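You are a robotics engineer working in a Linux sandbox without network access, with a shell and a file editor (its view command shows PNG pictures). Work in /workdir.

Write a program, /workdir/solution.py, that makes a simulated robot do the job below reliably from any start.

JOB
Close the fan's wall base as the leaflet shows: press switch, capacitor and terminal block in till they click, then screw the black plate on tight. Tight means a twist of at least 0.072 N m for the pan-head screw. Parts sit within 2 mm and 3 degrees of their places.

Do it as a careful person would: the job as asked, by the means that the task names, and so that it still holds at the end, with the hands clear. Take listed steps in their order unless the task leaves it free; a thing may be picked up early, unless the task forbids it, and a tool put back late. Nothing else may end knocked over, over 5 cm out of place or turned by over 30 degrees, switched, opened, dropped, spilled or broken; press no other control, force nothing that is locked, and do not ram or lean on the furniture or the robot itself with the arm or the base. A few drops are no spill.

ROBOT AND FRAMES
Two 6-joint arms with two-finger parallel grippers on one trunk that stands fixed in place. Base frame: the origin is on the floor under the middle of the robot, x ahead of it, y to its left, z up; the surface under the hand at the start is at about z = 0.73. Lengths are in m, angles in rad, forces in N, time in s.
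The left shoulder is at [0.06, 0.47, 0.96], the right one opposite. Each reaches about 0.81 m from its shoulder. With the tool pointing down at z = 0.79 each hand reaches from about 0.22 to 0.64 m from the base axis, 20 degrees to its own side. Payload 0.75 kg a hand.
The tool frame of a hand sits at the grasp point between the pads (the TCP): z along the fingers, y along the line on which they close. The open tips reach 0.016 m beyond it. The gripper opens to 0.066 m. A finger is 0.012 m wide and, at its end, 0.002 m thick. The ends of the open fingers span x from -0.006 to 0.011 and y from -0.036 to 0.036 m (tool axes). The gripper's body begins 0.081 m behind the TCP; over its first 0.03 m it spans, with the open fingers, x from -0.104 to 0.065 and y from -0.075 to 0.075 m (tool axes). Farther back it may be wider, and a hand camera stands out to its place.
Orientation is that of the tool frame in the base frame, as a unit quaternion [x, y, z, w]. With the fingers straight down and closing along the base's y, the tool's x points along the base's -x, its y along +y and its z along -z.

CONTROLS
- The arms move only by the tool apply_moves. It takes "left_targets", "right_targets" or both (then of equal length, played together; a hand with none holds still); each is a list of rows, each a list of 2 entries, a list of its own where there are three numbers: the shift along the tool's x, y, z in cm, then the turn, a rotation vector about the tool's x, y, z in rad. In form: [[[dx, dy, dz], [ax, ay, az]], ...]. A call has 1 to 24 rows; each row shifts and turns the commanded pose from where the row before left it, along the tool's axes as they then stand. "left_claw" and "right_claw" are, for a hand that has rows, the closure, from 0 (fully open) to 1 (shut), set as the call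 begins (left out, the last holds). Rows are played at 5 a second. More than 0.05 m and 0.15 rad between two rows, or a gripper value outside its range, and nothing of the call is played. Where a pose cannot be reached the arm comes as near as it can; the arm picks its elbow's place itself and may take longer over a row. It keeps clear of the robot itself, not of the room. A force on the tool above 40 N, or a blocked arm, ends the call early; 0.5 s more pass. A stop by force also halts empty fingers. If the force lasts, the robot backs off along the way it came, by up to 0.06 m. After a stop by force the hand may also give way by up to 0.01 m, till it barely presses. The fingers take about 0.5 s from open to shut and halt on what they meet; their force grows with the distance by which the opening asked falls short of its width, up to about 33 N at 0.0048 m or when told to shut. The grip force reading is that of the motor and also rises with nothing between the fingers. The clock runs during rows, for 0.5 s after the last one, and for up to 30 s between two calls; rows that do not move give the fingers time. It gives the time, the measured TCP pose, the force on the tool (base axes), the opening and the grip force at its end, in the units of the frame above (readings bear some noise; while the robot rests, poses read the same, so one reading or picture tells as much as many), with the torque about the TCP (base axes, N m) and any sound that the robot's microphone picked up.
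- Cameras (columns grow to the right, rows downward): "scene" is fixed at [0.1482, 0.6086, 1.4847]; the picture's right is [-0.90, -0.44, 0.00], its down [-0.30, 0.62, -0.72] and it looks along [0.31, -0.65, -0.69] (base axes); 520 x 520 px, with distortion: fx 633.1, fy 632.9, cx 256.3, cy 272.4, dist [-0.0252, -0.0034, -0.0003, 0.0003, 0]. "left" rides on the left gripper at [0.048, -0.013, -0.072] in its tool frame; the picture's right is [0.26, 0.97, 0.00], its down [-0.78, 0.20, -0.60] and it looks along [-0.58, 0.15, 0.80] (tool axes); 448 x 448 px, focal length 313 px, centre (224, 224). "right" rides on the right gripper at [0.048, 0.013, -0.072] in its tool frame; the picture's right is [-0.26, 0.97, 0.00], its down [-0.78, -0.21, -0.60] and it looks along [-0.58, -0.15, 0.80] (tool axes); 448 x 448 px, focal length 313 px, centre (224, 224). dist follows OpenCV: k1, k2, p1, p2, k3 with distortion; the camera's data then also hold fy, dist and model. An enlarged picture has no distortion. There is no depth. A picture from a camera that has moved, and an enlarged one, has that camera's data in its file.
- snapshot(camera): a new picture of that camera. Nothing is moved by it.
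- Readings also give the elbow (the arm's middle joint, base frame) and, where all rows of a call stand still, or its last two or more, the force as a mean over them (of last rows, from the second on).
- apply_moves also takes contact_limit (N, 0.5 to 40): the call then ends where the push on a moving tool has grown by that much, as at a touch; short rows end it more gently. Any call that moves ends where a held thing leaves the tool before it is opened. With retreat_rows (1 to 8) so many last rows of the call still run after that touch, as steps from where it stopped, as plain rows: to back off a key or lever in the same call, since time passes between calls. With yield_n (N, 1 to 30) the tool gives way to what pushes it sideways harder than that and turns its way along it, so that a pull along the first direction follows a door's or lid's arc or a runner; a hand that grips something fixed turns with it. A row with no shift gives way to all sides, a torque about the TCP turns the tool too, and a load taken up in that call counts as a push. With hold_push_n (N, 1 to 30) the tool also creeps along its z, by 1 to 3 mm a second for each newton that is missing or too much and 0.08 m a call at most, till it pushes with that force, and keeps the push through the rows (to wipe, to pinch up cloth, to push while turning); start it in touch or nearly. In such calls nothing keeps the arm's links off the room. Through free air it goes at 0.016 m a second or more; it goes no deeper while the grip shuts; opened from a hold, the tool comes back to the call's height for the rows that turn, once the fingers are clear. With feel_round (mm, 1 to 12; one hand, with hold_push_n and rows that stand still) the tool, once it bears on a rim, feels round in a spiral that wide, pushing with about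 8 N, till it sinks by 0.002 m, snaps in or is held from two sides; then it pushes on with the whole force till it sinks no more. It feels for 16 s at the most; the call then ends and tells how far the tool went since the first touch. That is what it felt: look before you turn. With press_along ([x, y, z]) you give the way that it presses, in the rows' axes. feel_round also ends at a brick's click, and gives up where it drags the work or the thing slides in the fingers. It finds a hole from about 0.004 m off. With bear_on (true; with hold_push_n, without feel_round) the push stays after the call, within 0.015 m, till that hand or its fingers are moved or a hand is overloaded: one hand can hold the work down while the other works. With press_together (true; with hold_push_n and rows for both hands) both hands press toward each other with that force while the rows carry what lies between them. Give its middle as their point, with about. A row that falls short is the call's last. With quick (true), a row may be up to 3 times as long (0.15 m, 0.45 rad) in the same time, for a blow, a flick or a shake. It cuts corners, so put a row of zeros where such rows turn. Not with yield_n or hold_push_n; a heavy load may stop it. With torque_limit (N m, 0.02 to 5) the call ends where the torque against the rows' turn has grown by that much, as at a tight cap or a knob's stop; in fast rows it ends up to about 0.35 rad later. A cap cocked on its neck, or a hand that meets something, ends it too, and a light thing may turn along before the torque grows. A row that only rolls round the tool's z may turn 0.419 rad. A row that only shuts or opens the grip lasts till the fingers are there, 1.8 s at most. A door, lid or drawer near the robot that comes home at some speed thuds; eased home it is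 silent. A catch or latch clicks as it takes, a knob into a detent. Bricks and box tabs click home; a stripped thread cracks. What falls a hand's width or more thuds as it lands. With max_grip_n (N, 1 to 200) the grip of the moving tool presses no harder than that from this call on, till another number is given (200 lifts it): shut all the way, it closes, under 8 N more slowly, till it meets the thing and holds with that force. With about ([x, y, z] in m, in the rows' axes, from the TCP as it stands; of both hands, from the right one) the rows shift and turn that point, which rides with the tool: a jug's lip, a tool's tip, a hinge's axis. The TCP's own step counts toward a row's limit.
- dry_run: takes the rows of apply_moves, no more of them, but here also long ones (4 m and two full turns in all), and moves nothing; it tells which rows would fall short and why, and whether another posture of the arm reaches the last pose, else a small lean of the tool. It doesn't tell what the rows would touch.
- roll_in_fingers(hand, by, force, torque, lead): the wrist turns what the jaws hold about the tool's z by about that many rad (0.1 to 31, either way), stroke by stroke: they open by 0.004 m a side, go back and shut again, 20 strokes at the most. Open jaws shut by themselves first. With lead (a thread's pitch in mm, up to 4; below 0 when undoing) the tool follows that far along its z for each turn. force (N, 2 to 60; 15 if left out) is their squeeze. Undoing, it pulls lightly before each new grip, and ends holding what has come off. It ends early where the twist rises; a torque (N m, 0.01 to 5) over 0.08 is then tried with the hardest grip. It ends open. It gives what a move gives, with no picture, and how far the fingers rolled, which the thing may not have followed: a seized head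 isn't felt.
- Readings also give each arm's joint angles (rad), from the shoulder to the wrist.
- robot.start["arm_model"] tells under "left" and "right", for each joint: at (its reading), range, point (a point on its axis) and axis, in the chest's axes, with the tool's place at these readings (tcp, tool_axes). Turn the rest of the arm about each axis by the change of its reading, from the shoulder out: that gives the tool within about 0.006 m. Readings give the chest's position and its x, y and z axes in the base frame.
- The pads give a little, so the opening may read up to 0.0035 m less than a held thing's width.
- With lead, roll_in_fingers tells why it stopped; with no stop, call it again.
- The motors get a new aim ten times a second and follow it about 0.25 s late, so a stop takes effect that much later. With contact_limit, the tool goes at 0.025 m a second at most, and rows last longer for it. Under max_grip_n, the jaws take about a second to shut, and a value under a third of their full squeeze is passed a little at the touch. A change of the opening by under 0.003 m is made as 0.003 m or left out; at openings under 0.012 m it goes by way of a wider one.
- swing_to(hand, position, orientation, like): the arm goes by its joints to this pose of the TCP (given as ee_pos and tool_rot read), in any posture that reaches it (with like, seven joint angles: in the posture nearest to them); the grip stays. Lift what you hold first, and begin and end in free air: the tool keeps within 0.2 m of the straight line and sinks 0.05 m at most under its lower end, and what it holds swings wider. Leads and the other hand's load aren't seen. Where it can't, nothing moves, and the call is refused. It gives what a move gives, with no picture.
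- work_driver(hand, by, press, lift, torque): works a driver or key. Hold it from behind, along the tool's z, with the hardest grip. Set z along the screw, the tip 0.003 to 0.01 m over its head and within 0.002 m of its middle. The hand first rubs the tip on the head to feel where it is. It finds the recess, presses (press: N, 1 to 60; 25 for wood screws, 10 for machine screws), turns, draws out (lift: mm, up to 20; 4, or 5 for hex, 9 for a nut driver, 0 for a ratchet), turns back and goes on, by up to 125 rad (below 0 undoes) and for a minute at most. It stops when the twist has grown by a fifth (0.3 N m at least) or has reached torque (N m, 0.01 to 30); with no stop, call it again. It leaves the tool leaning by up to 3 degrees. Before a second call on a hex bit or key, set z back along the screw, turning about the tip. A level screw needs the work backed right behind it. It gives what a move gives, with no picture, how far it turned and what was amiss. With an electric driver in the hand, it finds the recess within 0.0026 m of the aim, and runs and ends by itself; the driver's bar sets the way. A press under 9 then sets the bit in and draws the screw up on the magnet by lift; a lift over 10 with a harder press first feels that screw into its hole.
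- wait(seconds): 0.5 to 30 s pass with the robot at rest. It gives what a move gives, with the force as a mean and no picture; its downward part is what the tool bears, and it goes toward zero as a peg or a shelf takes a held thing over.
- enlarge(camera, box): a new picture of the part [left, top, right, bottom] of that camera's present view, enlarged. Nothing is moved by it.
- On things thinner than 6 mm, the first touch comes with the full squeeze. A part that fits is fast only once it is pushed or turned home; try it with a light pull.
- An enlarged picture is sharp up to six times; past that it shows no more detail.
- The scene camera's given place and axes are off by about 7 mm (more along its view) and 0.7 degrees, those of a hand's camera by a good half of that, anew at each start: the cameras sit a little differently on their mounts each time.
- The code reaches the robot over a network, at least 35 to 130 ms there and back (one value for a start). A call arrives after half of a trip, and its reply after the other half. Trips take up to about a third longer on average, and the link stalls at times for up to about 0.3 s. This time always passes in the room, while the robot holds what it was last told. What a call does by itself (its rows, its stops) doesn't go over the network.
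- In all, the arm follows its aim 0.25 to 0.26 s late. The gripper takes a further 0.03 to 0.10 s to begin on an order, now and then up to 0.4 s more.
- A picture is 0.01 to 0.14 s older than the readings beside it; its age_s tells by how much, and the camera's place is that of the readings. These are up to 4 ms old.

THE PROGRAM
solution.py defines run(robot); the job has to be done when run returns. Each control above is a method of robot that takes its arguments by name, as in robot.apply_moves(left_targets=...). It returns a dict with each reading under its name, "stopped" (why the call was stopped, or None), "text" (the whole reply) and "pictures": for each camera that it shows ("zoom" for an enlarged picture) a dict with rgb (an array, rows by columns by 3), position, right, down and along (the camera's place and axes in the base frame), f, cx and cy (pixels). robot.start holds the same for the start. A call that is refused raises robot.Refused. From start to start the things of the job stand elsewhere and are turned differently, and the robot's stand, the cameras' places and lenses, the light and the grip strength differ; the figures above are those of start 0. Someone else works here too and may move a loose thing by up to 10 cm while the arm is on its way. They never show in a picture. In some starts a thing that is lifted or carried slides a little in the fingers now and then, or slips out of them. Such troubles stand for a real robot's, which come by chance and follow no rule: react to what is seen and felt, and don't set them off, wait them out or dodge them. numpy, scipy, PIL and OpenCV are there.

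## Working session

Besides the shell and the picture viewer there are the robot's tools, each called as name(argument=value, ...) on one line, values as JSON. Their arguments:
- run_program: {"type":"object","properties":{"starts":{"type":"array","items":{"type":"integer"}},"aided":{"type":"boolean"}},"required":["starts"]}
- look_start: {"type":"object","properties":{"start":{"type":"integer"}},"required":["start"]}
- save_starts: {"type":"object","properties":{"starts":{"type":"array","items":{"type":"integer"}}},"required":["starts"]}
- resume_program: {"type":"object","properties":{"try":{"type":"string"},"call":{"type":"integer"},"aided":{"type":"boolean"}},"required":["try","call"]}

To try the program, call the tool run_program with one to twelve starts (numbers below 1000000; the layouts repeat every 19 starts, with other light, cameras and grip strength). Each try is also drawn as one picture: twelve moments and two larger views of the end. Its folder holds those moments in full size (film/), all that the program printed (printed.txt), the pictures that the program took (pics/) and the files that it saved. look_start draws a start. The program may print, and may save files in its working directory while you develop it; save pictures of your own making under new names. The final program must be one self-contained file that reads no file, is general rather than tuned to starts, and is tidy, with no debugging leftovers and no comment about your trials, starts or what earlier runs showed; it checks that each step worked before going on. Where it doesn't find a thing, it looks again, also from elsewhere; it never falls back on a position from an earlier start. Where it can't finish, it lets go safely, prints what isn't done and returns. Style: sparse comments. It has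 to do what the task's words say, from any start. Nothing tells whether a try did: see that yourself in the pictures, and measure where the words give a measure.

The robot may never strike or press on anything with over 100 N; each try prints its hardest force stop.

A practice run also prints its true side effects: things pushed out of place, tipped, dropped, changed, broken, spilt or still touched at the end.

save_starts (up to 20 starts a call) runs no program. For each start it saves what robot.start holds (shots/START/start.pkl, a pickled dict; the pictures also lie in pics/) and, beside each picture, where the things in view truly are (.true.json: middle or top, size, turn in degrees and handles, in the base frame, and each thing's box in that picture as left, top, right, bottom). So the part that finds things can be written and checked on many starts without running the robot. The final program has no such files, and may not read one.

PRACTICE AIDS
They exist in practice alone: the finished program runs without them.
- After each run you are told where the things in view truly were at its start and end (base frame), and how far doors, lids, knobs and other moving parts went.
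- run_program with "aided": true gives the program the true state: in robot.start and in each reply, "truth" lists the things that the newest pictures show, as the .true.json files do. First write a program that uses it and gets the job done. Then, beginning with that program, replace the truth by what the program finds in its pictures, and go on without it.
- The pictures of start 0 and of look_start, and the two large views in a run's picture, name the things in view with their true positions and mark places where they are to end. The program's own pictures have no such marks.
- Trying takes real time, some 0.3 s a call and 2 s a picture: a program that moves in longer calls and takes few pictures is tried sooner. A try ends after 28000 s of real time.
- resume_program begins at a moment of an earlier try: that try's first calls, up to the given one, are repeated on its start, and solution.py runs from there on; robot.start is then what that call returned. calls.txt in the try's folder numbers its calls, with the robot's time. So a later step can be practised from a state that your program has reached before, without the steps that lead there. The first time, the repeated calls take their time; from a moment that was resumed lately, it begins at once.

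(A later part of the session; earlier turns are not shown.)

run_program(starts=[0,1,2,3,4,5,6,7,8,9], aided=true)

```text
start 0: the program ran to its end; ended at 348 s after 262 calls; force stops 0; side effects: none; picture: runs/052_start0/film.png
truly, at the start (base frame, m): black hanger plate middle [0.481, -0.304, 0.748], turned 176.0 degrees; rotary switch block middle [0.593, 0.128, 0.756], turned -18.0 degrees; plug-in capacitor middle [0.463, 0.116, 0.746], turned -152.0 degrees; terminal block middle [0.591, 0.313, 0.747], turned -136.0 degrees; pan-head screw middle [0.542, 0.237, 0.743], turned -41.0 degrees; pan-head screw middle [0.523, 0.325, 0.743], turned -135.0 degrees; pan-head screw middle [0.412, 0.254, 0.733], turned -167.0 degrees; pan-head screw middle [0.6, 0.2, 0.743], turned 2.0 degrees; open base housing middle [0.513, -0.054, 0.769], turned -90.0 degrees; cradle board middle [0.513, -0.058, 0.749], turned -90.0 degrees; green screwdriver middle [0.451, 0.247, 0.754], turned -90.0 degrees; wall base leaflet middle [0.746, -0.083, 0.863], turned -91.0 degrees
truly, at the end (base frame, m): black hanger plate middle [0.383, -0.225, 0.748], turned 175.0 degrees; rotary switch block middle [0.502, 0.205, 0.756], turned -12.0 degrees; plug-in capacitor middle [0.371, 0.195, 0.746], turned -153.0 degrees; terminal block middle [0.504, 0.389, 0.747], turned -138.0 degrees; pan-head screw middle [0.453, 0.315, 0.742], turned 7.0 degrees; pan-head screw middle [0.437, 0.403, 0.742], turned -87.0 degrees; pan-head screw middle [0.292, 0.228, 0.733], turned -84.0 degrees; pan-head screw middle [0.511, 0.277, 0.742], turned 47.0 degrees; green screwdriver middle [0.361, 0.327, 0.754], turned -91.0 degrees; open base housing middle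 [0.416, 0.026, 0.769], turned -92.0 degrees; cradle board middle [0.416, 0.02, 0.749], turned -91.0 degrees; blue shorts middle [0.752, 0.333, 0.763], its own corners (two of the hem, then the upper outer ends) [[0.804, 0.324, 0.731], [0.799, 0.441, 0.731], [0.691, 0.455, 0.733], [0.664, 0.306, 0.733]], the middle of its top edge [0.736, 0.411, 0.731], 18% lying open; wall base leaflet middle [0.746, -0.083, 0.863], turned -91.0 degrees; yellow t-shirt middle [0.729, -0.453, 0.765], its own corners (two of the hem, then the upper outer ends) [[0.81, -0.458, 0.732], [0.734, -0.476, 0.731], [0.713, -0.355, 0.731], [0.79, -0.526, 0.733]], the middle of its top edge [0.637, -0.4, 0.732], 17% lying open

start 1: the program ran to its end; ended at 354 s after 260 calls; force stops 0; side effects: none; picture: runs/052_start1/film.png
truly, at the start (base frame, m): black hanger plate middle [0.4, -0.345, 0.748], turned 130.0 degrees; rotary switch block middle [0.531, 0.114, 0.756], turned 178.0 degrees; plug-in capacitor middle [0.477, 0.317, 0.746], turned 98.0 degrees; terminal block middle [0.358, 0.087, 0.744], turned -63.0 degrees; pan-head screw middle [0.564, 0.213, 0.738], turned 8.0 degrees; pan-head screw middle [0.561, 0.185, 0.733], turned 155.0 degrees; pan-head screw middle [0.485, 0.145, 0.742], turned 144.0 degrees; pan-head screw middle [0.494, 0.258, 0.742], turned 90.0 degrees; green screwdriver middle [0.401, 0.247, 0.754], turned -90.0 degrees; open base housing middle [0.463, -0.054, 0.769], turned -90.0 degrees; cradle board middle [0.463, -0.058, 0.749], turned -90.0 degrees; blue shorts middle [0.702, 0.333, 0.763], its own corners (two of the hem, then the upper outer ends) [[0.754, 0.324, 0.731], [0.749, 0.441, 0.731], [0.641, 0.456, 0.733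], [0.614, 0.306, 0.733]], the middle of its top edge [0.685, 0.411, 0.731], 18% lying open
truly, at the end (base frame, m): black hanger plate middle [0.341, -0.268, 0.748], turned 128.0 degrees; rotary switch block middle [0.492, 0.183, 0.756], turned 172.0 degrees; plug-in capacitor middle [0.447, 0.391, 0.746], turned 95.0 degrees; terminal block middle [0.307, 0.142, 0.743], turned 16.0 degrees; pan-head screw middle [0.561, 0.211, 0.733], turned -121.0 degrees; pan-head screw middle [0.561, 0.185, 0.733], turned 154.0 degrees; pan-head screw middle [0.445, 0.219, 0.742], turned 141.0 degrees; pan-head screw middle [0.461, 0.332, 0.742], turned 88.0 degrees; green screwdriver middle [0.367, 0.324, 0.754], turned -93.0 degrees; open base housing middle [0.415, 0.022, 0.769], turned -93.0 degrees; blue shorts middle [0.702, 0.333, 0.763], its own corners (two of the hem, then the upper outer ends) [[0.754, 0.324, 0.731], [0.749, 0.441, 0.731], [0.641, 0.456, 0.733], [0.614, 0.306, 0.733]], the middle of its top edge [0.685, 0.411, 0.731], 18% lying open; cradle board middle [0.415, 0.017, 0.749], turned -92.0 degrees; yellow t-shirt middle [0.679, -0.453, 0.765], its own corners (two of the hem, then the upper outer ends) [[0.76, -0.457, 0.732], [0.684, -0.476, 0.731], [0.663, -0.354, 0.731], [0.74, -0.526, 0.733]], the middle of its top edge [0.588, -0.4, 0.732], 17% lying open

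start 2: the program ran to its end; ended at 416 s after 287 calls; force stops 1, the hardest at 40 N; side effects: none; picture: runs/052_start2/film.png
truly, at the start (base frame, m): black hanger plate middle [0.424, -0.445, 0.748], turned -4.0 degrees; rotary switch block middle [0.61, 0.014, 0.756], turned 20.0 degrees; plug-in capacitor middle [0.571, 0.077, 0.751], turned -90.0 degrees; terminal block middle [0.544, 0.158, 0.747], turned -69.0 degrees; pan-head screw middle [0.502, 0.162, 0.742], turned -54.0 degrees; pan-head screw middle [0.537, 0.051, 0.742], turned 66.0 degrees; pan-head screw middle [0.562, 0.036, 0.742], turned -102.0 degrees; pan-head screw middle [0.41, 0.102, 0.737], turned 179.0 degrees; open base housing middle [0.513, -0.204, 0.769], turned -90.0 degrees; cradle board middle [0.513, -0.208, 0.749], turned -90.0 degrees; green screwdriver middle [0.451, 0.097, 0.754], turned -90.0 degrees; wall base leaflet middle [0.753, -0.262, 0.863], turned -97.0 degrees
truly, at the end (base frame, m): black hanger plate middle [0.32, -0.211, 0.749], turned -6.0 degrees; rotary switch block middle [0.525, 0.24, 0.756], turned 17.0 degrees; pan-head screw middle [0.454, 0.281, 0.742], turned 64.0 degrees; pan-head screw middle [0.315, 0.085, 0.733], turned -79.0 degrees; open base housing middle [0.418, 0.028, 0.769], turned -93.0 degrees; cradle board middle [0.418, 0.023, 0.749], turned -93.0 degrees; green screwdriver middle [0.364, 0.33, 0.754], turned -94.0 degrees
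bringing the board near: a move was stopped: stopped in row 6 (right hand): the force on the tool passed its limit at 40 N (the readings are from after the stop); the commanded pose is now the measured one

start 3: the program ran to its end; ended at 337 s after 255 calls; force stops 0; side effects: none; picture: runs/052_start3/film.png
truly, at the start (base frame, m): black hanger plate middle [0.406, -0.423, 0.748], turned -153.0 degrees; rotary switch block middle [0.562, 0.085, 0.756], turned 0.0 degrees; plug-in capacitor middle [0.475, 0.285, 0.746], turned 158.0 degrees; terminal block middle [0.531, 0.195, 0.747], turned -61.0 degrees; pan-head screw middle [0.563, 0.146, 0.733], turned 26.0 degrees; pan-head screw middle [0.486, 0.217, 0.742], turned -67.0 degrees; pan-head screw middle [0.374, 0.062, 0.742], turned -156.0 degrees; pan-head screw middle [0.352, 0.038, 0.733], turned -18.0 degrees; open base housing middle [0.463, -0.104, 0.769], turned -90.0 degrees; green screwdriver middle [0.401, 0.197, 0.754], turned -90.0 degrees; cradle board middle [0.463, -0.108, 0.749], turned -90.0 degrees; wall base leaflet middle [0.72, -0.123, 0.863], turned -91.0 degrees
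truly, at the end (base frame, m): black hanger plate middle [0.333, -0.296, 0.748], turned -156.0 degrees; rotary switch block middle [0.531, 0.078, 0.747], turned 74.0 degrees; plug-in capacitor middle [0.445, 0.407, 0.746], turned 154.0 degrees; terminal block middle [0.495, 0.313, 0.747], turned -64.0 degrees; pan-head screw middle [0.563, 0.146, 0.733], turned 26.0 degrees; pan-head screw middle [0.451, 0.338, 0.742], turned -71.0 degrees; pan-head screw middle [0.329, 0.19, 0.742], turned -159.0 degrees; pan-head screw middle [0.283, 0.027, 0.733], turned 49.0 degrees; open base housing middle [0.407, 0.021, 0.769], turned -94.0 degrees; cradle board middle [0.408, 0.015, 0.749], turned -93.0 degrees; green screwdriver middle [0.365, 0.323, 0.754], turned -94.0 degrees; yellow t-shirt middle [0.679, -0.503, 0.765], its own corners (two of the hem, then the upper outer ends) [[0.76, -0.508, 0.732], [0.684, -0.526, 0.731], [0.663, -0.405, 0.731], [0.74, -0.576, 0.733]], the middle of its top edge [0.587, -0.45, 0.732], 17% lying open

start 4: the program ran to its end; ended at 390 s after 265 calls; force stops 0; side effects: none; picture: runs/052_start4/film.png
truly, at the start (base frame, m): black hanger plate middle [0.453, -0.48, 0.748], turned -105.0 degrees; rotary switch block middle [0.535, 0.052, 0.761], turned -117.0 degrees; plug-in capacitor middle [0.549, 0.179, 0.746], turned -123.0 degrees; terminal block middle [0.469, 0.218, 0.747], turned -166.0 degrees; pan-head screw middle [0.407, 0.019, 0.742], turned -69.0 degrees; pan-head screw middle [0.356, -0.01, 0.733], turned -27.0 degrees; pan-head screw middle [0.552, 0.24, 0.742], turned 70.0 degrees; pan-head screw middle [0.521, 0.244, 0.742], turned -113.0 degrees; green screwdriver middle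 [0.401, 0.147, 0.754], turned -90.0 degrees; open base housing middle [0.463, -0.154, 0.769], turned -90.0 degrees; cradle board middle [0.463, -0.158, 0.749], turned -90.0 degrees; wall base leaflet middle [0.688, -0.142, 0.863], turned -87.0 degrees
truly, at the end (base frame, m): black hanger plate middle [0.369, -0.296, 0.748], turned -108.0 degrees; rotary switch block middle [0.562, 0.022, 0.747], turned -90.0 degrees; plug-in capacitor middle [0.507, 0.355, 0.746], turned -126.0 degrees; terminal block middle [0.429, 0.399, 0.747], turned -170.0 degrees; pan-head screw middle [0.353, 0.204, 0.742], turned -73.0 degrees; pan-head screw middle [0.281, 0.015, 0.733], turned 89.0 degrees; pan-head screw middle [0.482, 0.421, 0.742], turned -117.0 degrees; green screwdriver middle [0.355, 0.333, 0.754], turned -94.0 degrees; blue shorts middle [0.702, 0.233, 0.763], its own corners (two of the hem, then the upper outer ends) [[0.754, 0.224, 0.731], [0.749, 0.341, 0.731], [0.641, 0.356, 0.733], [0.614, 0.206, 0.733]], the middle of its top edge [0.685, 0.311, 0.731], 18% lying open; open base housing middle [0.399, 0.029, 0.769], turned -94.0 degrees; cradle board middle [0.397, 0.025, 0.749], turned -94.0 degrees; yellow t-shirt middle [0.68, -0.553, 0.765], its own corners (two of the hem, then the upper outer ends) [[0.76, -0.557, 0.732], [0.684, -0.576, 0.731], [0.663, -0.454, 0.731], [0.74, -0.626, 0.733]], the middle of its top edge [0.588, -0.5, 0.732], 17% lying open

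start 5: the program ran to its end; ended at 381 s after 269 calls; force stops 0; side effects: none; picture: runs/052_start5/film.png
truly, at the start (base frame, m): black hanger plate middle [0.456, -0.407, 0.748], turned -162.0 degrees; rotary switch block middle [0.552, 0.124, 0.756], turned 70.0 degrees; plug-in capacitor middle [0.554, 0.201, 0.746], turned 31.0 degrees; terminal block middle [0.608, 0.234, 0.747], turned 77.0 degrees; pan-head screw middle [0.413, 0.116, 0.734], turned 39.0 degrees; pan-head screw middle [0.626, 0.278, 0.733], turned -21.0 degrees; green screwdriver middle [0.451, 0.197, 0.754], turned -90.0 degrees; open base housing middle [0.513, -0.104, 0.769], turned -90.0 degrees; cradle board middle [0.513, -0.108, 0.749], turned -90.0 degrees; wall base leaflet middle [0.776, -0.147, 0.863], turned -88.0 degrees; blue shorts middle [0.752, 0.283, 0.763], its own corners (two of the hem, then the upper outer ends) [[0.804, 0.274, 0.731], [0.799, 0.391, 0.731], [0.691, 0.405, 0.733], [0.664, 0.256, 0.733]], the middle of its top edge [0.736, 0.361, 0.731], 18% lying open
truly, at the end (base frame, m): black hanger plate middle [0.337, -0.273, 0.748], turned -165.0 degrees; rotary switch block middle [0.463, 0.251, 0.756], turned 70.0 degrees; plug-in capacitor middle [0.47, 0.329, 0.746], turned 27.0 degrees; terminal block middle [0.564, 0.305, 0.738], turned 59.0 degrees; pan-head screw middle [0.302, 0.142, 0.733], turned 152.0 degrees; open base housing middle [0.409, 0.028, 0.769], turned -94.0 degrees; cradle board middle [0.409, 0.023, 0.749], turned -93.0 degrees; wall base leaflet middle [0.776, -0.147, 0.863], turned -88.0 degrees; blue shorts middle [0.752, 0.283, 0.763], its own corners (two of the hem, then the upper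 outer ends) [[0.804, 0.274, 0.731], [0.799, 0.391, 0.731], [0.691, 0.405, 0.733], [0.664, 0.256, 0.733]], the middle of its top edge [0.736, 0.361, 0.731], 18% lying open; green screwdriver middle [0.366, 0.331, 0.754], turned -94.0 degrees

start 6: the program ran to its end; ended at 378 s after 269 calls; force stops 0; side effects: none; picture: runs/052_start6/film.png
truly, at the start (base frame, m): black hanger plate middle [0.463, -0.353, 0.748], turned -90.0 degrees; rotary switch block middle [0.469, 0.179, 0.759], turned -127.0 degrees; plug-in capacitor middle [0.407, 0.112, 0.746], turned -23.0 degrees; terminal block middle [0.474, 0.335, 0.747], turned 47.0 degrees; pan-head screw middle [0.534, 0.106, 0.742], turned 3.0 degrees; pan-head screw middle [0.564, 0.112, 0.733], turned 73.0 degrees; pan-head screw middle [0.577, 0.249, 0.733], turned -160.0 degrees; pan-head screw middle [0.357, 0.115, 0.733], turned 162.0 degrees; open base housing middle [0.463, -0.054, 0.769], turned -90.0 degrees; cradle board middle [0.463, -0.058, 0.749], turned -90.0 degrees; green screwdriver middle [0.401, 0.247, 0.754], turned -90.0 degrees; wall base leaflet middle [0.707, -0.024, 0.863], turned -84.0 degrees
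truly, at the end (base frame, m): black hanger plate middle [0.396, -0.28, 0.748], turned -92.0 degrees; rotary switch block middle [0.42, 0.302, 0.758], turned -103.0 degrees; plug-in capacitor middle [0.355, 0.187, 0.746], turned -25.0 degrees; terminal block middle [0.43, 0.407, 0.747], turned 45.0 degrees; pan-head screw middle [0.482, 0.176, 0.742], turned 0.0 degrees; pan-head screw middle [0.564, 0.112, 0.733], turned 73.0 degrees; pan-head screw middle [0.577, 0.249, 0.733], turned -160.0 degrees; pan-head screw middle [0.288, 0.145, 0.733], turned 84.0 degrees; open base housing middle [0.404, 0.02, 0.769], turned -93.0 degrees; cradle board middle [0.404, 0.015, 0.749], turned -92.0 degrees; green screwdriver middle [0.353, 0.322, 0.754], turned -92.0 degrees; yellow t-shirt middle [0.679, -0.453, 0.765], its own corners (two of the hem, then the upper outer ends) [[0.76, -0.458, 0.732], [0.684, -0.476, 0.731], [0.663, -0.355, 0.731], [0.74, -0.526, 0.733]], the middle of its top edge [0.587, -0.4, 0.732], 17% lying open

start 7: the program ran to its end; ended at 342 s after 261 calls; force stops 0; side effects: none; picture: runs/052_start7/film.png
truly, at the start (base frame, m): black hanger plate middle [0.422, -0.358, 0.748], turned -124.0 degrees; rotary switch block middle [0.559, 0.13, 0.756], turned 12.0 degrees; plug-in capacitor middle [0.522, 0.193, 0.746], turned -27.0 degrees; terminal block middle [0.521, 0.307, 0.75], turned -90.0 degrees; pan-head screw middle [0.468, 0.342, 0.742], turned -59.0 degrees; pan-head screw middle [0.35, 0.191, 0.733], turned -4.0 degrees; pan-head screw middle [0.552, 0.281, 0.742], turned 84.0 degrees; pan-head screw middle [0.573, 0.229, 0.733], turned 79.0 degrees; green screwdriver middle [0.401, 0.247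, 0.754], turned -90.0 degrees; open base housing middle [0.463, -0.054, 0.769], turned -90.0 degrees; cradle board middle [0.463, -0.058, 0.749], turned -90.0 degrees; blue shorts middle [0.702, 0.333, 0.763], its own corners (two of the hem, then the upper outer ends) [[0.754, 0.324, 0.731], [0.749, 0.441, 0.731], [0.641, 0.455, 0.733], [0.614, 0.306, 0.733]], the middle of its top edge [0.686, 0.411, 0.731], 18% lying open; wall base leaflet middle [0.717, -0.045, 0.863], turned -86.0 degrees
truly, at the end (base frame, m): black hanger plate middle [0.363, -0.281, 0.748], turned -125.0 degrees; rotary switch block middle [0.54, 0.181, 0.747], turned -39.0 degrees; plug-in capacitor middle [0.474, 0.268, 0.746], turned -28.0 degrees; terminal block middle [0.476, 0.382, 0.75], turned -91.0 degrees; pan-head screw middle [0.423, 0.419, 0.742], turned -58.0 degrees; pan-head screw middle [0.282, 0.173, 0.733], turned -98.0 degrees; pan-head screw middle [0.506, 0.356, 0.742], turned 82.0 degrees; pan-head screw middle [0.573, 0.229, 0.733], turned 79.0 degrees; open base housing middle [0.408, 0.024, 0.769], turned -92.0 degrees; blue shorts middle [0.702, 0.333, 0.763], its own corners (two of the hem, then the upper outer ends) [[0.754, 0.324, 0.731], [0.749, 0.441, 0.731], [0.641, 0.455, 0.733], [0.614, 0.306, 0.733]], the middle of its top edge [0.686, 0.411, 0.731], 18% lying open; cradle board middle [0.408, 0.019, 0.749], turned -91.0 degrees; green screwdriver middle [0.353, 0.325, 0.754], turned -91.0 degrees; wall base leaflet middle [0.717, -0.045, 0.863], turned -86.0 degrees; yellow t-shirt middle [0.679, -0.453, 0.765], its own corners (two of the hem, then the upper outer ends) [[0.76, -0.458, 0.732], [0.684, -0.476, 0.731], [0.663, -0.355, 0.731], [0.74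, -0.526, 0.733]], the middle of its top edge [0.587, -0.4, 0.732], 17% lying open

start 8: the program ran to its end; ended at 380 s after 271 calls; force stops 0; side effects: none; picture: runs/052_start8/film.png
truly, at the start (base frame, m): black hanger plate middle [0.478, -0.429, 0.748], turned -83.0 degrees; rotary switch block middle [0.582, 0.081, 0.747], turned 5.0 degrees; plug-in capacitor middle [0.468, 0.284, 0.746], turned -130.0 degrees; terminal block middle [0.521, 0.257, 0.75], turned -90.0 degrees; pan-head screw middle [0.566, 0.283, 0.733], turned 35.0 degrees; pan-head screw middle [0.575, 0.138, 0.734], turned 53.0 degrees; pan-head screw middle [0.362, 0.028, 0.733], turned -142.0 degrees; pan-head screw middle [0.582, 0.214, 0.733], turned -96.0 degrees; green screwdriver middle [0.401, 0.197, 0.754], turned -90.0 degrees; open base housing middle [0.463, -0.104, 0.769], turned -90.0 degrees; cradle board middle [0.463, -0.108, 0.749], turned -90.0 degrees; blue shorts middle [0.702, 0.283, 0.763], its own corners (two of the hem, then the upper outer ends) [[0.754, 0.274, 0.731], [0.749, 0.391, 0.731], [0.641, 0.405, 0.733], [0.614, 0.256, 0.733]], the middle of its top edge [0.686, 0.361, 0.731], 18% lying open
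truly, at the end (base frame, m): black hanger plate middle [0.415, -0.302, 0.748], turned -85.0 degrees; rotary switch block middle [0.582, 0.081, 0.747], turned 5.0 degrees; plug-in capacitor middle [0.435, 0.41, 0.746], turned -132.0 degrees; terminal block middle [0.486, 0.381, 0.75], turned -93.0 degrees; pan-head screw middle [0.566, 0.283, 0.733], turned 35.0 degrees; pan-head screw middle [0.283, 0.01, 0.733], turned -68.0 degrees; open base housing middle [0.412, 0.024, 0.769], turned -93.0 degrees; cradle board middle [0.412, 0.019, 0.749], turned -92.0 degrees; green screwdriver middle [0.363, 0.326, 0.754], turned -93.0 degrees; yellow t-shirt middle [0.679, -0.503, 0.765], its own corners (two of the hem, then the upper outer ends) [[0.76, -0.508, 0.732], [0.684, -0.526, 0.731], [0.663, -0.405, 0.731], [0.74, -0.576, 0.733]], the middle of its top edge [0.587, -0.45, 0.732], 17% lying open; wall base leaflet middle [0.715, -0.076, 0.863], turned -85.0 degrees

start 9: the program ran to its end; ended at 368 s after 260 calls; force stops 0; side effects: none; picture: runs/052_start9/film.png
truly, at the start (base frame, m): black hanger plate middle [0.463, -0.403, 0.748], turned -90.0 degrees; rotary switch block middle [0.518, 0.114, 0.761], turned -113.0 degrees; plug-in capacitor middle [0.563, 0.167, 0.745], turned 52.0 degrees; terminal block middle [0.52, 0.241, 0.747], turned -111.0 degrees; pan-head screw middle [0.4, 0.078, 0.742], turned 150.0 degrees; pan-head screw middle [0.359, 0.232, 0.738], turned 137.0 degrees; pan-head screw middle [0.488, 0.174, 0.742], turned 133.0 degrees; pan-head screw middle [0.447, 0.262, 0.742], turned 157.0 degrees; green screwdriver middle [0.401, 0.197, 0.754], turned -90.0 degrees; open base housing middle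 [0.463, -0.104, 0.769], turned -90.0 degrees; cradle board middle [0.463, -0.108, 0.749], turned -90.0 degrees
truly, at the end (base frame, m): black hanger plate middle [0.408, -0.282, 0.748], turned -92.0 degrees; rotary switch block middle [0.494, 0.257, 0.756], turned 78.0 degrees; plug-in capacitor middle [0.546, 0.25, 0.741], turned -60.0 degrees; terminal block middle [0.494, 0.358, 0.747], turned -114.0 degrees; pan-head screw middle [0.365, 0.201, 0.742], turned 148.0 degrees; pan-head screw middle [0.293, 0.232, 0.738], turned 139.0 degrees; pan-head screw middle [0.458, 0.293, 0.742], turned 130.0 degrees; pan-head screw middle [0.422, 0.383, 0.742], turned 155.0 degrees; green screwdriver middle [0.372, 0.32, 0.754], turned -93.0 degrees; blue shorts middle [0.702, 0.283, 0.763], its own corners (two of the hem, then the upper outer ends) [[0.754, 0.274, 0.731], [0.749, 0.391, 0.731], [0.641, 0.405, 0.733], [0.614, 0.256, 0.733]], the middle of its top edge [0.686, 0.361, 0.731], 18% lying open; open base housing middle [0.42, 0.018, 0.769], turned -93.0 degrees; cradle board middle [0.42, 0.012, 0.749], turned -93.0 degrees; yellow t-shirt middle [0.679, -0.503, 0.765], its own corners (two of the hem, then the upper outer ends) [[0.76, -0.508, 0.732], [0.684, -0.526, 0.731], [0.663, -0.405, 0.731], [0.74, -0.576, 0.733]], the middle of its top edge [0.587, -0.45, 0.732], 17% lying open
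```

```bash
cd /workdir && cat lib/c_vision.py lib/d_things.py
```

```text
# Pictures

def sample(image, uv):
    flat = np.asarray(uv, np.float32).reshape(-1, 2)
    grid = np.vstack([flat, np.zeros((512 - len(flat) % 512, 2), np.float32)]).reshape(-1, 512, 2)
    values = cv2.remap(image, grid, None, cv2.INTER_LINEAR, borderMode=cv2.BORDER_REPLICATE)
    return values.reshape((-1,) + image.shape[2:])[:len(flat)].reshape(uv.shape[:-1] + image.shape[2:])


def blur(image, sigma):
    return cv2.GaussianBlur(image, (0, 0), sigma)


def finger_sections(gap, side):
    """Corners of a finger's cross-sections, from its tip to its root, in the tool's frame."""
    sections = ((15.4, -1.2, 8.6, 0, 2.4), (-25, -16, 16.8, 4, 19.8), (-42, -22, 21, 6, 27), (-50, -25, 27, 6.5, 29),
                (-58, -27, 28, 7, 30), (-81, -24, 22, 8, 32))
    return np.array([box((x0, x1), side * (np.array((y0, y1)) + gap / 2 / MM), (z,)) for z, x0, x1, y0, y1 in sections])


TONES = {
    "light": lambda r, g, b, level: (b / level) ** 1.3,
    "dark": lambda r, g, b, level: -((r + g + b) / 3 / level) ** 1.3,
    "grey": lambda r, g, b, level: np.clip(np.log((b + 12) / (r + 12)), -0.45, -0.05) * 2.5,
    "yellow": lambda r, g, b, level: (r + g - 2.8 * b) / 2 / level,
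    "blue": lambda r, g, b, level: (b - r) / level,
    "any": lambda r, g, b, level: np.log(np.dstack([r + 20, b + 20, ((b + 15) / (r + 15)) ** 1.5])) * 0.6,
}


class View:
    """A picture with its camera's pose."""

    def __init__(self, picture, pose, white=1.0):
        self.rgb = picture["rgb"].astype(np.float32) / white
        self.size = len(self.rgb)
        self.f = picture["f"]
        self.centre = np.array([picture["cx"], picture["cy"]]) - 0.5
        self.pose = pose
        self.hidden = np.zeros(self.rgb.shape[:2], np.uint8)
        self.tones = {}

    def tone(self, name):
        if name not in self.tones:
            self.tones[name] = TONES[name](*cv2.split(blur(self.rgb, 0.8)), blur(self.rgb.mean(2), 9) + 15)
        return self.tones[name]

    def detail(self, points):
        """How sharply the picture changes at some points."""
        if "detail" not in self.tones:
            scale = self.scale(points.mean(0)) * MM
            slope = np.gradient(blur(self.tone("any"), 0.2 * scale), axis=(0, 1))
            self.tones["detail"] = blur(np.minimum(np.sqrt(np.square(slope).sum((0, 3))) * scale, 0.5), 0.7 * scale)
        return sample(self.tones["detail"], self.project(points))

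    def local(self, points):
        return (points - self.pose[:3, 3]) @ self.pose[:3, :3]

    def project(self, points):
        v = self.local(points)
        return self.centre + self.f * v[..., :2] / np.maximum(v[..., 2:], 0.004)

    def scale(self, point):
        """Pixels per metre at a point."""
        return self.f / max(self.local(point)[2], 0.01)

    def rays(self, uv):
        v = (np.asarray(uv) - self.centre) / self.f
        return np.concatenate([v, np.ones(v.shape[:-1] + (1,))], -1) @ self.pose[:3, :3].T

    def on_level(self, uv, z):
        rays = self.rays(uv)
        return self.pose[:3, 3] + rays * (z - self.pose[2, 3]) / np.minimum(rays[..., 2:], -1e-3)

    def mask(self, solids, grow=0):
        mask = np.zeros_like(self.hidden)
        for corners in solids:
            uv = np.clip(self.project(corners), -2e4, 2e4)
            cv2.fillConvexPoly(mask, cv2.convexHull(np.round(uv * 8).astype(np.int32)), 1, shift=3)
        if grow >= 1:
            mask = cv2.dilate(mask, cv2.getStructuringElement(cv2.MORPH_ELLIPSE, (2 * int(grow) + 1,) * 2))
        return mask

    def hide_fingers(self, tool, gap, margin):
        pieces = [carry(tool, s[i:i + 2].reshape(-1, 3))
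                  for s in (finger_sections(gap, -1), finger_sections(gap, 1)) for i in range(4)]
        self.hidden = self.mask(pieces, 2 + min(margin * self.f / 0.09, 25))

    def shows(self, uv, border=1):
        inside = (uv.min(-1) >= border) & (uv.max(-1) < self.size - 1 - border)
        u = np.clip(uv, 0, self.size - 1).astype(int)
        return inside & (self.hidden[u[..., 1], u[..., 0]] == 0)

    def find_edges(self, points, tangents, tone, reach):
        """Where, across each edge, the tone rises most toward its left; with normals and strengths."""
        uv = self.project(points)
        along = unit(self.project(points + 1e-4 * tangents) - uv)
        normal = np.c_[along[:, 1], -along[:, 0]]
        steps = np.linspace(-reach - 1, reach + 1, int(min(4 * reach, 40)) + 5)
        across = uv[:, None] + normal[:, None] * steps[:, None]
        profile = sum(sample(self.tone(tone), across + k * along[:, None]) for k in (-1.2, 0, 1.2)) / 3
        spacing = steps[1] - steps[0]
        rise, steps = (profile[:, 2:] - profile[:, :-2]) / (2 * spacing), steps[1:-1]
        rise = norm(rise) if rise.ndim == 3 else rise
        peaks = (rise[:, 1:-1] >= rise[:, 2:]) & (rise[:, 1:-1] >= rise[:, :-2])
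        k = np.argmax(peaks * rise[:, 1:-1] * np.exp(-0.5 * (steps[1:-1] / reach) ** 2), 1) + 1
        i = np.arange(len(k))
        a, b, c = rise[i, k - 1], rise[i, k], rise[i, k + 1]
        offset = steps[k] + spacing * np.clip(0.5 * (a - c) / np.minimum(a - 2 * b + c, -1e-9), -1, 1)
        found = uv + normal * offset[:, None]
        return found, normal, b * peaks[i, k - 1] * self.shows(found)


def fit(edges, views, T, spread, reaches, guess=None, floor=0.025):
    """Fit a model's pose to the edges in some views.

    edges(view, T) lists (tone, points and tangents in the model's frame); spread is the covariance of T, as a twist
    in that frame; reaches are the search widths in m. Gives the pose, its information and the share of edges met.
    """
    first, prior = T, np.linalg.inv(spread)
    T = T if guess is None else guess
    information, share = np.zeros((6, 6)), 0.0
    for reach in reaches:
        matches, total = [], 0
        for view in views:
            for tone, E in edges(view, T):
                E = E[view.shows(view.project(carry(T, E[:, :3])), 3)]
                if len(E):
                    points = carry(T, E[:, :3])
                    pixels = max(1.5, reach * view.scale(points.mean(0)))
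                    found, normal, strength = view.find_edges(points, E[:, 3:] @ T[:3, :3].T, tone, pixels)
                    ok = strength > floor
                    matches.append((view, E[ok, :3], found[ok], normal[ok], pixels))
                    total += len(E)
        if total < 8:
            return T, np.zeros((6, 6)), 0.0
        for _ in range(3):
            information, gradient, met = np.zeros((6, 6)), np.zeros(6), 0
            for view, P, found, normal, pixels in matches:
                v = view.local(carry(T, P))
                miss = ((view.centre + view.f * v[:, :2] / v[:, 2:] - found) * normal).sum(1)
                pull = np.c_[normal, -(normal * v[:, :2]).sum(1) / v[:, 2]] * view.f / v[:, 2:]
                pull = pull @ view.pose[:3, :3].T @ T[:3, :3]
                J = np.c_[pull, np.cross(P, pull)]
                weight = 1 / (1 + (3 * miss / pixels) ** 2) ** 1.5 / (0.5 * pixels) ** 2
                information += J.T @ (J * weight[:, None])
                gradient += J.T @ (miss * weight)
                met += (abs(miss) < 0.6 * pixels).sum()
            T = T @ from_twist(-np.linalg.solve(information + prior, gradient + prior @ twist(inv(first) @ T)))
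        share = met / total
    return T, information, share


def spread_of(shift, turn):
    return np.diag(np.r_[np.ones(3) * shift, np.ones(3) * turn] ** 2)


def spread_along(T, axes, sigmas):
    """The spread of a pose, given along the axes of another frame."""
    R = block_diag(*[T[:3, :3].T @ axes[:3, :3]] * 2)
    return R @ np.diag(sigmas) ** 2 @ R.T


def finger_edges(gap):
    edges = []
    for side in (-1, 1):
        corners = np.array([(16.8, 19.7, -25), (8.8, 2.9, 14.2), (7.6, -0.1, 15.35), (-0.2, -0.1, 15.4),
                            (-1.85, 0.1, 13.6), (-23.2, 6.13, -45)])
        corners = (corners + Y * gap / 2 / MM) * (1, side, 1)
        E = np.vstack([line(corners[0], corners[1], 24), line(corners[2], corners[3], 12), line(corners[4], corners[5], 36)])
        edges.append(E if side > 0 else reverse(E))
    return np.vstack(edges)


def match_fingers(view, edges):
    """The shift of the tool under which its fingers' outline lies best on a view's edges."""
    tone = blur(view.tone("dark"), 1.5)
    steps = np.arange(-9, 9.1, 0.9) * MM
    shifts = np.array(list(itertools.product(steps, repeat=3)))
    uv = view.project(edges[::2, :3] + shifts[:, None])
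    along = unit(view.project(edges[::2, :3] + 1e-4 * edges[::2, 3:]) - view.project(edges[::2, :3]))
    normal = 2 * np.c_[along[:, 1], -along[:, 0]]
    rise = np.clip(sample(tone, uv + normal) - sample(tone, uv - normal), -0.3, 0.3)
    return frame(shifts[np.argmax((rise * view.shows(uv)).sum(1))])


def silhouette(view, T, solids, spacing=5):
    """Each convex solid's share of the outline of their union, as edges in the model's frame."""
    hulls = []
    for corners in solids:
        uv = view.project(carry(T, corners))
        order = cv2.convexHull(uv.astype(np.float32), clockwise=True, returnPoints=False)[:, 0]
        hulls.append((corners[order], uv[order]))
    edges = []
    for i, (corners, uv) in enumerate(hulls):
        run = np.r_[0, np.cumsum(norm(np.roll(uv, -1, 0) - uv))]
        at = np.arange(spacing / 2, min(run[-1], 4000), spacing)
        k = np.searchsorted(run, at) - 1
        side = (np.roll(corners, -1, 0) - corners)[k]
        points = corners[k] + side * ((at - run[k]) / (run[k + 1] - run[k]))[:, None]
        seen, keep = view.project(carry(T, points)), np.ones(len(at), bool)
        for _, other in hulls[:i] + hulls[i + 1:]:
            along = unit(np.roll(other, -1, 0) - other)
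            keep &= ((seen[:, None] - other) * np.c_[along[:, 1], -along[:, 0]]).sum(-1).min(1) < -1
        edges.append(np.c_[points, unit(side)][keep])
    return edges


def overhead(view, centre, half, pitch):
    """Pixels of a view under a level square grid: rows run along y, columns along x."""
    steps = np.arange(-half, half + pitch / 2, pitch)
    points = np.stack(np.broadcast_arrays(steps[None], steps[:, None], 0.0), -1) + centre
    return points, view.project(points)


def match_level(view, solids, tone, poses, top, window, pitch=2 * MM):
    """Slide each pose level through a window; gives the one whose outline lies best on edges, and its score."""
    best, half, n = (0.0, poses[0]), window + 0.17, int(window / pitch)
    for z in {round(T[2, 3], 4) for T in poses}:
        centre = np.r_[poses[0][:2, 3], z + top]
        points, uv = overhead(view, centre, half, pitch)
        image = blur(sample(view.tone(tone), uv), 1.2)
        seen = cv2.erode(view.shows(uv).astype(np.uint8), np.ones((5, 5)))
        slope = np.stack(np.gradient(image)[::-1], -1) * seen[..., None]
        slope /= norm(slope)[..., None] + 0.04
        for T in (T for T in poses if round(T[2, 3], 4) == z):
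            E = np.vstack(silhouette(view, T, solids, 8 * MM * view.scale(centre)))
            a, b = (view.on_level(view.project(carry(T, E[:, :3] + k * E[:, 3:])), centre[2]) for k in (0, MM))
            cells = np.clip(np.round((a - points[0, 0])[:, :2] / pitch), n, len(image) - n - 1).astype(int)
            inward = unit(np.cross(Z, b - a))[:, :2].astype(np.float32)
            score = sum(slope[v - n:v + n + 1, u - n:u + n + 1] @ w for (u, v), w in zip(cells, inward)) / len(E)
            v, u = np.unravel_index(score.argmax(), score.shape)
            if score.max() > best[0]:
                best = score.max(), moved(T, np.array([u - n, v - n, 0]) * pitch)
    return best[1], best[0]


def edge_maps(view, tone, centre, pitch, half):
    """How plainly the tone rises in each of 16 directions, on a grid of pixels round a point."""
    step = pitch * view.scale(centre)
    uv = view.project(centre) + step * np.dstack(np.meshgrid(*[np.arange(-half, half + 1)] * 2))
    image = np.atleast_3d(sample(blur(view.tone(tone), 0.6 * step), uv))
    slope = np.stack(np.gradient(image, axis=(0, 1))[::-1], -1)
    size, seen = np.sqrt((slope ** 2).sum((2, 3))), cv2.erode(view.shows(uv).astype(np.uint8), np.ones((3, 3)))
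    maps = []
    for a in np.arange(16) * np.pi / 8:
        rise = slope @ heading(a)[:2]
        rise = norm(rise) if image.shape[2] > 1 else np.maximum(rise[..., 0], 0)
        plain = np.where(seen, (rise / (size + 1e-6)) ** 6 * size / (size + 0.05), 0.3)
        maps.append(blur(plain.astype(np.float32), 0.7))
    return maps


def match(views, edges, poses, size, window, pitch):
    """Shift each pose through a window; gives the scores and the poses that lie best on the views' edges, best first."""
    centre, n = poses[0][:3, 3], int(norm(np.array(window)) / pitch) + 1
    half = n + int(size / pitch)
    shifts = np.stack(np.meshgrid(*[np.arange(-w, w + 1e-6, 1.5 * pitch) for w in window]), -1).reshape(-1, 3)
    totals = np.zeros((len(poses), len(shifts)), np.float32)
    for view in views:
        maps, origin, step = {}, view.project(centre), pitch * view.scale(centre)
        column, row = np.clip(np.round((view.project(centre + shifts) - origin) / step) + n, 0, 2 * n).astype(int).T
        for T, total in zip(poses, totals):
            score, count = np.zeros((2 * n + 1,) * 2, np.float32), 0
            for tone, E in edges(view, T):
                if tone not in maps:
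                    maps[tone] = edge_maps(view, tone, centre, pitch, half)
                a, b = (view.project(carry(T, E[:, :3] + k * E[:, 3:])) for k in (0, 1e-4))
                ways = np.round(np.arctan2(a[:, 0] - b[:, 0], b[:, 1] - a[:, 1]) * 8 / np.pi).astype(int)
                for (u, v), way in zip(np.clip(np.round((a - origin) / step) + half, n, 2 * half - n).astype(int), ways):
                    score += maps[tone][way % 16][v - n:v + n + 1, u - n:u + n + 1]
                count += len(E)
            total += cv2.dilate(score, np.ones((3, 3)))[row, column] / (count + 4) / len(views)
    best = [(total.max(), moved(T, shifts[total.argmax()])) for T, total in zip(poses, totals)]
    return sorted(best, key=lambda item: -item[0])


def blobs(view, tone, sigma, floor, covered):
    """Pixels where a tone stands out from its surroundings, the strongest first."""
    image, seen = view.tone(tone), (1 - (view.hidden | covered)).astype(np.float32)
    near, far = (blur(image * seen, s) / (blur(seen, s) + 0.01) for s in (sigma, 2.5 * sigma))
    response = (near - far) * (blur(seen, sigma) > 0.7)
    v, u = np.nonzero((response > floor) & (response == cv2.dilate(response, np.ones((int(3 * sigma) | 1,) * 2))))
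    log("blobs", tone, np.sort(response[v, u])[::-1][:8])  # dbg
    return np.c_[u, v][np.argsort(-response[v, u])]
# The things of the job. The housing's frame lies on the table under the middle of its rim, y toward the wide end.

RIM, BOSS_TOP, SEAT_FLOOR = 62, 57, 30
BOSSES = ((-43, 92), (43, 92), (-22, -98), (22, -98))


def pear(inset, z, n=1):
    """Edges along the housing's outline, inset by some mm."""
    wide, narrow = np.array([0, 60.5, z]), np.array([0, -84.5, z])
    slant = np.arcsin(24 / 145)
    right, left, R, r = heading(-slant), heading(np.pi + slant), 68 - inset, 44 - inset
    return np.vstack([arc(wide, R, 30 * n, -slant, np.pi + slant), line(wide + R * left, narrow + r * left, 18 * n),
                      arc(narrow, r, 18 * n, np.pi + slant, 2 * np.pi - slant),
                      line(narrow + r * right, wide + R * right, 18 * n)])


SHELL = np.vstack([pear(0, RIM)[:, :3], pear(2, 19)[:, :3]])


def open_housing_edges(filled):
    edges = [pear(0, RIM, 2)]
    for x, y in BOSSES:
        edges += [arc(np.array([x, y, BOSS_TOP]), 6.5, 16), reverse(arc(np.array([x, y, BOSS_TOP]), 4, 14))]
    for y, offset in ((60.5, 11.5), (6, 12.5), (-48, 14.5))[filled:]:
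        edges += [reverse(oblong(0, y + side * offset, SEAT_FLOOR, 3, 3, 3)) for side in (-1, 1)]
    return np.vstack(edges)


def find_shell(view, expected, spread, unsure):
    """A rough pose of the housing from its outline."""
    turns = np.arange(-2.5, 2.6, 0.25 if spread[5, 5] > 0.01 else 0.5) * min(np.sqrt(spread[5, 5]), 0.15)
    lifts = np.arange(-2, 3) * min(np.sqrt(spread[2, 2]), 0.012)
    guess = expected
    for window in (min(3 * unsure + 0.01, 0.2), 0.012):
        poses = [flat_frame(*guess[:2, 3], yaw_of(expected) + a, TABLE + z) for a in turns for z in lifts]
        guess, _ = match_level(view, [SHELL], "grey", poses, RIM * MM, window)
    return fit(lambda v, T: [("grey", *silhouette(v, T, [SHELL]))], [view], expected, spread, np.array([7, 5, 3]) * MM, guess)[0]


BOARD_TOP, STRIP_TOP, STAND_TOP = 9, 19, 29
PLANK = box((-95, 95), (-445, 415), (0, BOARD_TOP))
STRIP = box((-18, 8), (182.5, 327.5), (BOARD_TOP, STRIP_TOP))
STAND = box((42, 68), (177, 203), (BOARD_TOP, STAND_TOP))
STAND_HOLE = np.array([55, 190, STAND_TOP])


def board_edges(view, T):
    """The board's upper edges that face away from the camera, and the holes in its fixtures."""
    rim = oblong(0, -15, BOARD_TOP, 95, 430, 70)
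    rim = rim[(np.cross(Z, rim[:, 3:]) * (carry(inv(T), view.pose[:3, 3]) - rim[:, :3])).sum(1) > 0]
    holes = [arc(np.array([-5, 195 + 40 * i, STRIP_TOP]), 2.6, 10) for i in range(4)] + [arc(STAND_HOLE, 3.9, 12)]
    return [("light", rim[abs(rim[:, 1]) > 0.15]), ("dark", np.vstack(holes))]


DRIVER = [box((-66, -58), (186, 290), (14, 24)), box((-79, -45), (286, 395), (BOARD_TOP, 40))]
FIXTURES = [PLANK, STRIP, STAND, *DRIVER, box((-86, -38), (330, 370), (15,)), box((-11, 11), (128, 142), (39,)),
            *(drum(13, (39,), side * x, y) for side in (-1, 1) for x, y in ((72, 60), (46, -103)))]
INSIDE = [pear(0, 24)[:, :3], box((-14, 14), (-150, -128), (55,)), *(drum(6.5, (BOSS_TOP,), *boss) for boss in BOSSES),
          box((-21, 21), (39, 82), (38,)), box((-12, 12), (-72, 28), (38,))]


PLATE_TOP = 60
HANGER = box((-15, 15), (-15, 35), (PLATE_TOP, 75))
LID = [np.vstack([pear(3.5, z)[:, :3] for z in (BOSS_TOP, PLATE_TOP)]), HANGER]
LID_EDGES = [("dark", pear(3.5, PLATE_TOP, 2)), ("light", oblong(0, 80, 60.3, 15, 28, 12))]
CLOSED_EDGES = [("light", pear(0, RIM, 2)), ("dark", pear(3.1, RIM - 1.2, 2)), LID_EDGES[1]]
```

```bash
cd /workdir && cat lib/d_types.py
```

```text
BITE = 1.5 * MM


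def turn(v):
    return frame(R=rot(v))


def grips_round(axis, width, spots):
    """Tool poses that close along an axis with the fingertips at the spots, from all sides; each with its width."""
    across = np.roll(axis, 1)
    return [(frame(spot, rot(axis * a) @ np.c_[np.cross(way * axis, across), way * axis, across]) @ frame(BITE * Z - TIP), width)
            for spot in spots for way in (1, -1) for a in np.arange(0, 360, 5) * DEG]


class Kind:
    """A sort of small thing. Its frame lies in its middle, z up as it is fitted, y along the housing."""

    def __init__(self, name, solids, tones, pitch, blob):
        self.name, self.solids, self.tones, self.pitch, self.blob = name, solids, tones, pitch, blob
        self.corners = np.vstack(solids)
        self.size = norm(self.corners).max()

    def set_grips(self, grips):
        self.grips, self.widths = (np.array(column) for column in zip(*grips))
        self.fitting = abs(self.grips[:, 2, 1]) < 0.5

    def edges(self, view, T, spacing=1.5):
        return list(zip(self.tones, silhouette(view, T, self.solids, spacing * self.pitch * view.scale(T[:3, 3]))))

    def refine(self, views, T, spread=spread_of(2 * MM, 0.15), widest=None, sunk=0.0):
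        """Fit a pose to the views, but for what lies below the level that the thing is sunk in."""
        def edges(view, T):
            return [(tone, E[carry(T, E[:, :3])[:, 2] > sunk]) for tone, E in self.edges(view, T)]

        return fit(edges, views, T, spread, np.geomspace(widest or 3 * self.pitch, 0.8 * self.pitch, 7))

    def search_in_fingers(self, views, T, tool, spread):
        """The pose of a held thing that may have slid or turned between the pads, and how well it fits."""
        pivot = moved(tool, tool[:3, :3] @ TIP)
        poses = [pivot @ turn(Y * a) @ inv(pivot) @ T for a in np.array([0, *np.outer(range(7, 60, 7), (1, -1)).ravel()]) * DEG]
        ranked = match(views, self.rough, poses, 1.6 * self.size, np.full(3, 5 * MM), self.pitch)
        T, _, share = max((self.refine(views, pose, spread) for _, pose in ranked[:3]), key=lambda result: result[2])
        return T, share

    def search(self, views, centre, window):
        """The best pose near a place, and how well it meets the views' edges."""
        poses = [moved(T, centre) for T in self.attitudes]
        ranked = match(views, self.rough, poses, 1.15 * self.reach, window, self.pitch)
        fits = [self.refine(views, self.right_way_up(views, T)[0]) for _, T in ranked[:5]]
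        T, _, share = max(fits, key=lambda result: result[2])
        return T, share, ranked[0][0]


class Part(Kind):
    plain, give = 0.25, 0.0

    def __init__(self, name, half, tone, solids, marks, seat, turns=2, clasps=(0, 1, 2)):
        super().__init__(name, solids, [tone] * len(solids), MM, (tone, 7 * MM, 0.1))
        self.half, self.marks = np.array(half) * MM, marks
        self.body, self.reach = box(*[(-h, h) for h in half]), norm(self.half)
        self.seat = frame(np.array([0, seat, SEAT_FLOOR + half[2]]) * MM)
        self.spins = [turn(Z * 2 * np.pi * i / turns) for i in range(turns)]
        sides = [turn(X * np.pi / 2), turn(Y * np.pi / 2)][:4 // turns]
        leans = [np.eye(4)] + [turn(heading(a) * tilt) for tilt in (0.3, 0.6) for a in np.arange(0, 6.2, 0.3 / tilt)]
        self.attitudes = [turn(Z * yaw) @ lean @ rest for rest in [np.eye(4), *sides] for lean in leans
                          for yaw in np.arange(0, 180, 9) * DEG]
        self.rests = [(T, T) for T in sides + [np.eye(4)] * (turns == 2)]
        self.set_grips([grip for i in clasps for grip in grips_round(np.eye(3)[i], 2 * self.half[i], self.spots(i))])

    def spots(self, axis):
        room = np.clip(self.half - 6 * MM, 0, 6 * MM) * (np.arange(3) != axis)
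        return np.unique(np.vstack([np.diag(room), -np.diag(room), 0 * room]), axis=0)

    def at_rest(self, T):
        k = abs(T[2, :3]).argmax()
        return np.eye(3)[k] * np.sign(T[2, k])

    def body_in(self, view, T):
        """Above 1 where the inside of its outline has its colour."""
        inside = view.mask([carry(T, 0.8 * self.body)]) > view.hidden
        r, g, b = np.median(view.rgb[inside], axis=0) + 5 if inside.sum() > 20 else (1, 1, 0.6)
        return {"dark": b / r / 0.66 * min(1, 150 / g), "yellow": g / b / 1.7, "blue": b / r / 1.2}[self.tones[0]]

    def rough(self, view, T):
        return [(self.tones[0], *silhouette(view, T, [self.body], 3 * MM * view.scale(T[:3, 3])))]

    def right_way_up(self, views, T):
        """Of a pose and its upturned twin, the one whose marks show more detail; and by how much."""
        scores = []
        for pose in (T, T @ turn(X * np.pi)):
            score = 0.0
            for view in views:
                eye = carry(inv(pose), view.pose[:3, 3])
                for normal, points in self.marks:
                    facing, places = unit(eye - points.mean(0)) @ normal, carry(pose, points)
                    if facing > 0.3:
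                        score += facing * np.mean((view.detail(places) - 0.08) * view.shows(view.project(places)))
            scores.append(score)
        return (T if scores[0] > scores[1] else T @ turn(X * np.pi)), abs(scores[0] - scores[1])


class Screw(Kind):
    plain, give = 0.3, 2 * MM

    def __init__(self):
        head = np.vstack([drum(4.5, (3.8, 6.4)), drum(3.4, (8,))])
        super().__init__("screw", [head, np.vstack([drum(2.35, (3.8, -7.2)), drum(1.75, (-8.2,))])], ["any"] * 2, 0.45 * MM,
                         ("light", 2.2 * MM, 0.04))
        self.reach = self.size
        self.spins = [turn(Z * a) for a in np.arange(0, 360, 15) * DEG]
        self.attitudes = [turn(Z * yaw) @ turn(X * tilt) for tilt in np.array([10, 30, 48, 63, 78, 93, 108, 124, 145, 175]) * DEG
                          for yaw in np.arange(0, 2 * np.pi, 9 * DEG / np.sin(tilt))]
        self.rests = [(turn(X * tilt * DEG), turn(X * 78 * DEG)) for tilt in (78, 100, 120)]
        self.set_grips(grips_round(X, 9 * MM, [Z * 5 * MM]) + grips_round(Z, 16 * MM, [0 * Z]))

    def at_rest(self, T):
        return -Z if T[2, 2] < -0.9 else unit(T[2, :3] * (1, 1, 0)) * np.sin(78 * DEG) + Z * np.cos(78 * DEG)

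    def body_in(self, view, T):
        """Above 1 where the inside of its outline glitters."""
        points = carry(T, np.outer(np.arange(-6, 7), Z * MM))
        return np.percentile(view.detail(points) * view.shows(view.project(points)), 30) / 0.17

    def rough(self, view, T):
        return self.edges(view, T, 3)

    def right_way_up(self, views, T):
        """The pose, spun so that its x lies level."""
        return T @ turn(Z * np.arctan2(-T[2, 0], T[2, 1])), np.inf


def on_both_faces(x, ys, zs):
    return [(side * X, box((side * x,), ys, zs)) for side in (-1, 1)]


SWITCH = Part("switch", (16.8, 16.8, 9.8), "dark",
              [box((-16.8, 16.8), (-16.8, 16.8), (-9.8, 9.8)), drum(12, (9.8, 13)), drum(3, (-9.8, -27.5), n=12)],
              [(Z, drum(12.5, (11,), n=16)), *((heading(a), drum(3, (-19, -23, -27), n=4)) for a in np.arange(4) * np.pi / 2)],
              60.5, turns=4, clasps=(0, 1))
SWITCH.tones[2], SWITCH.blob = "any", ("grey", 7 * MM, 0.1)
CAPACITOR = Part("capacitor", (6.9, 17.9, 11.9), "yellow", [box((-6.9, 6.9), (-17.9, 17.9), (-11.9, 11.9))],
                 on_both_faces(7, range(-13, 14, 2), (5.5, 7.5)), 6)
TERMINAL = Part("terminal block", (8, 20, 11), "blue",
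                [box((-8, 8), (-20, 20), (-11, 6)), *(box((-8, 8), (y - 1, y + 1), (6, 11)) for y in (-19, -6.3, 6.3, 19))],
                [(Z, box((-3, 0, 3), range(-16, 17, 2), (8,))), *on_both_faces(8, range(-16, 17, 2), (6, 7.5))], -48)
SCREW = Screw()
PARTS = SWITCH, CAPACITOR, TERMINAL


class Thing:
    def __init__(self, kind, pose):
        self.kind, self.pose = kind, pose

    @property
    def place(self):
        return self.pose[:3, 3]

    def solids(self):
        return [carry(self.pose, corners) for corners in self.kind.solids]
```

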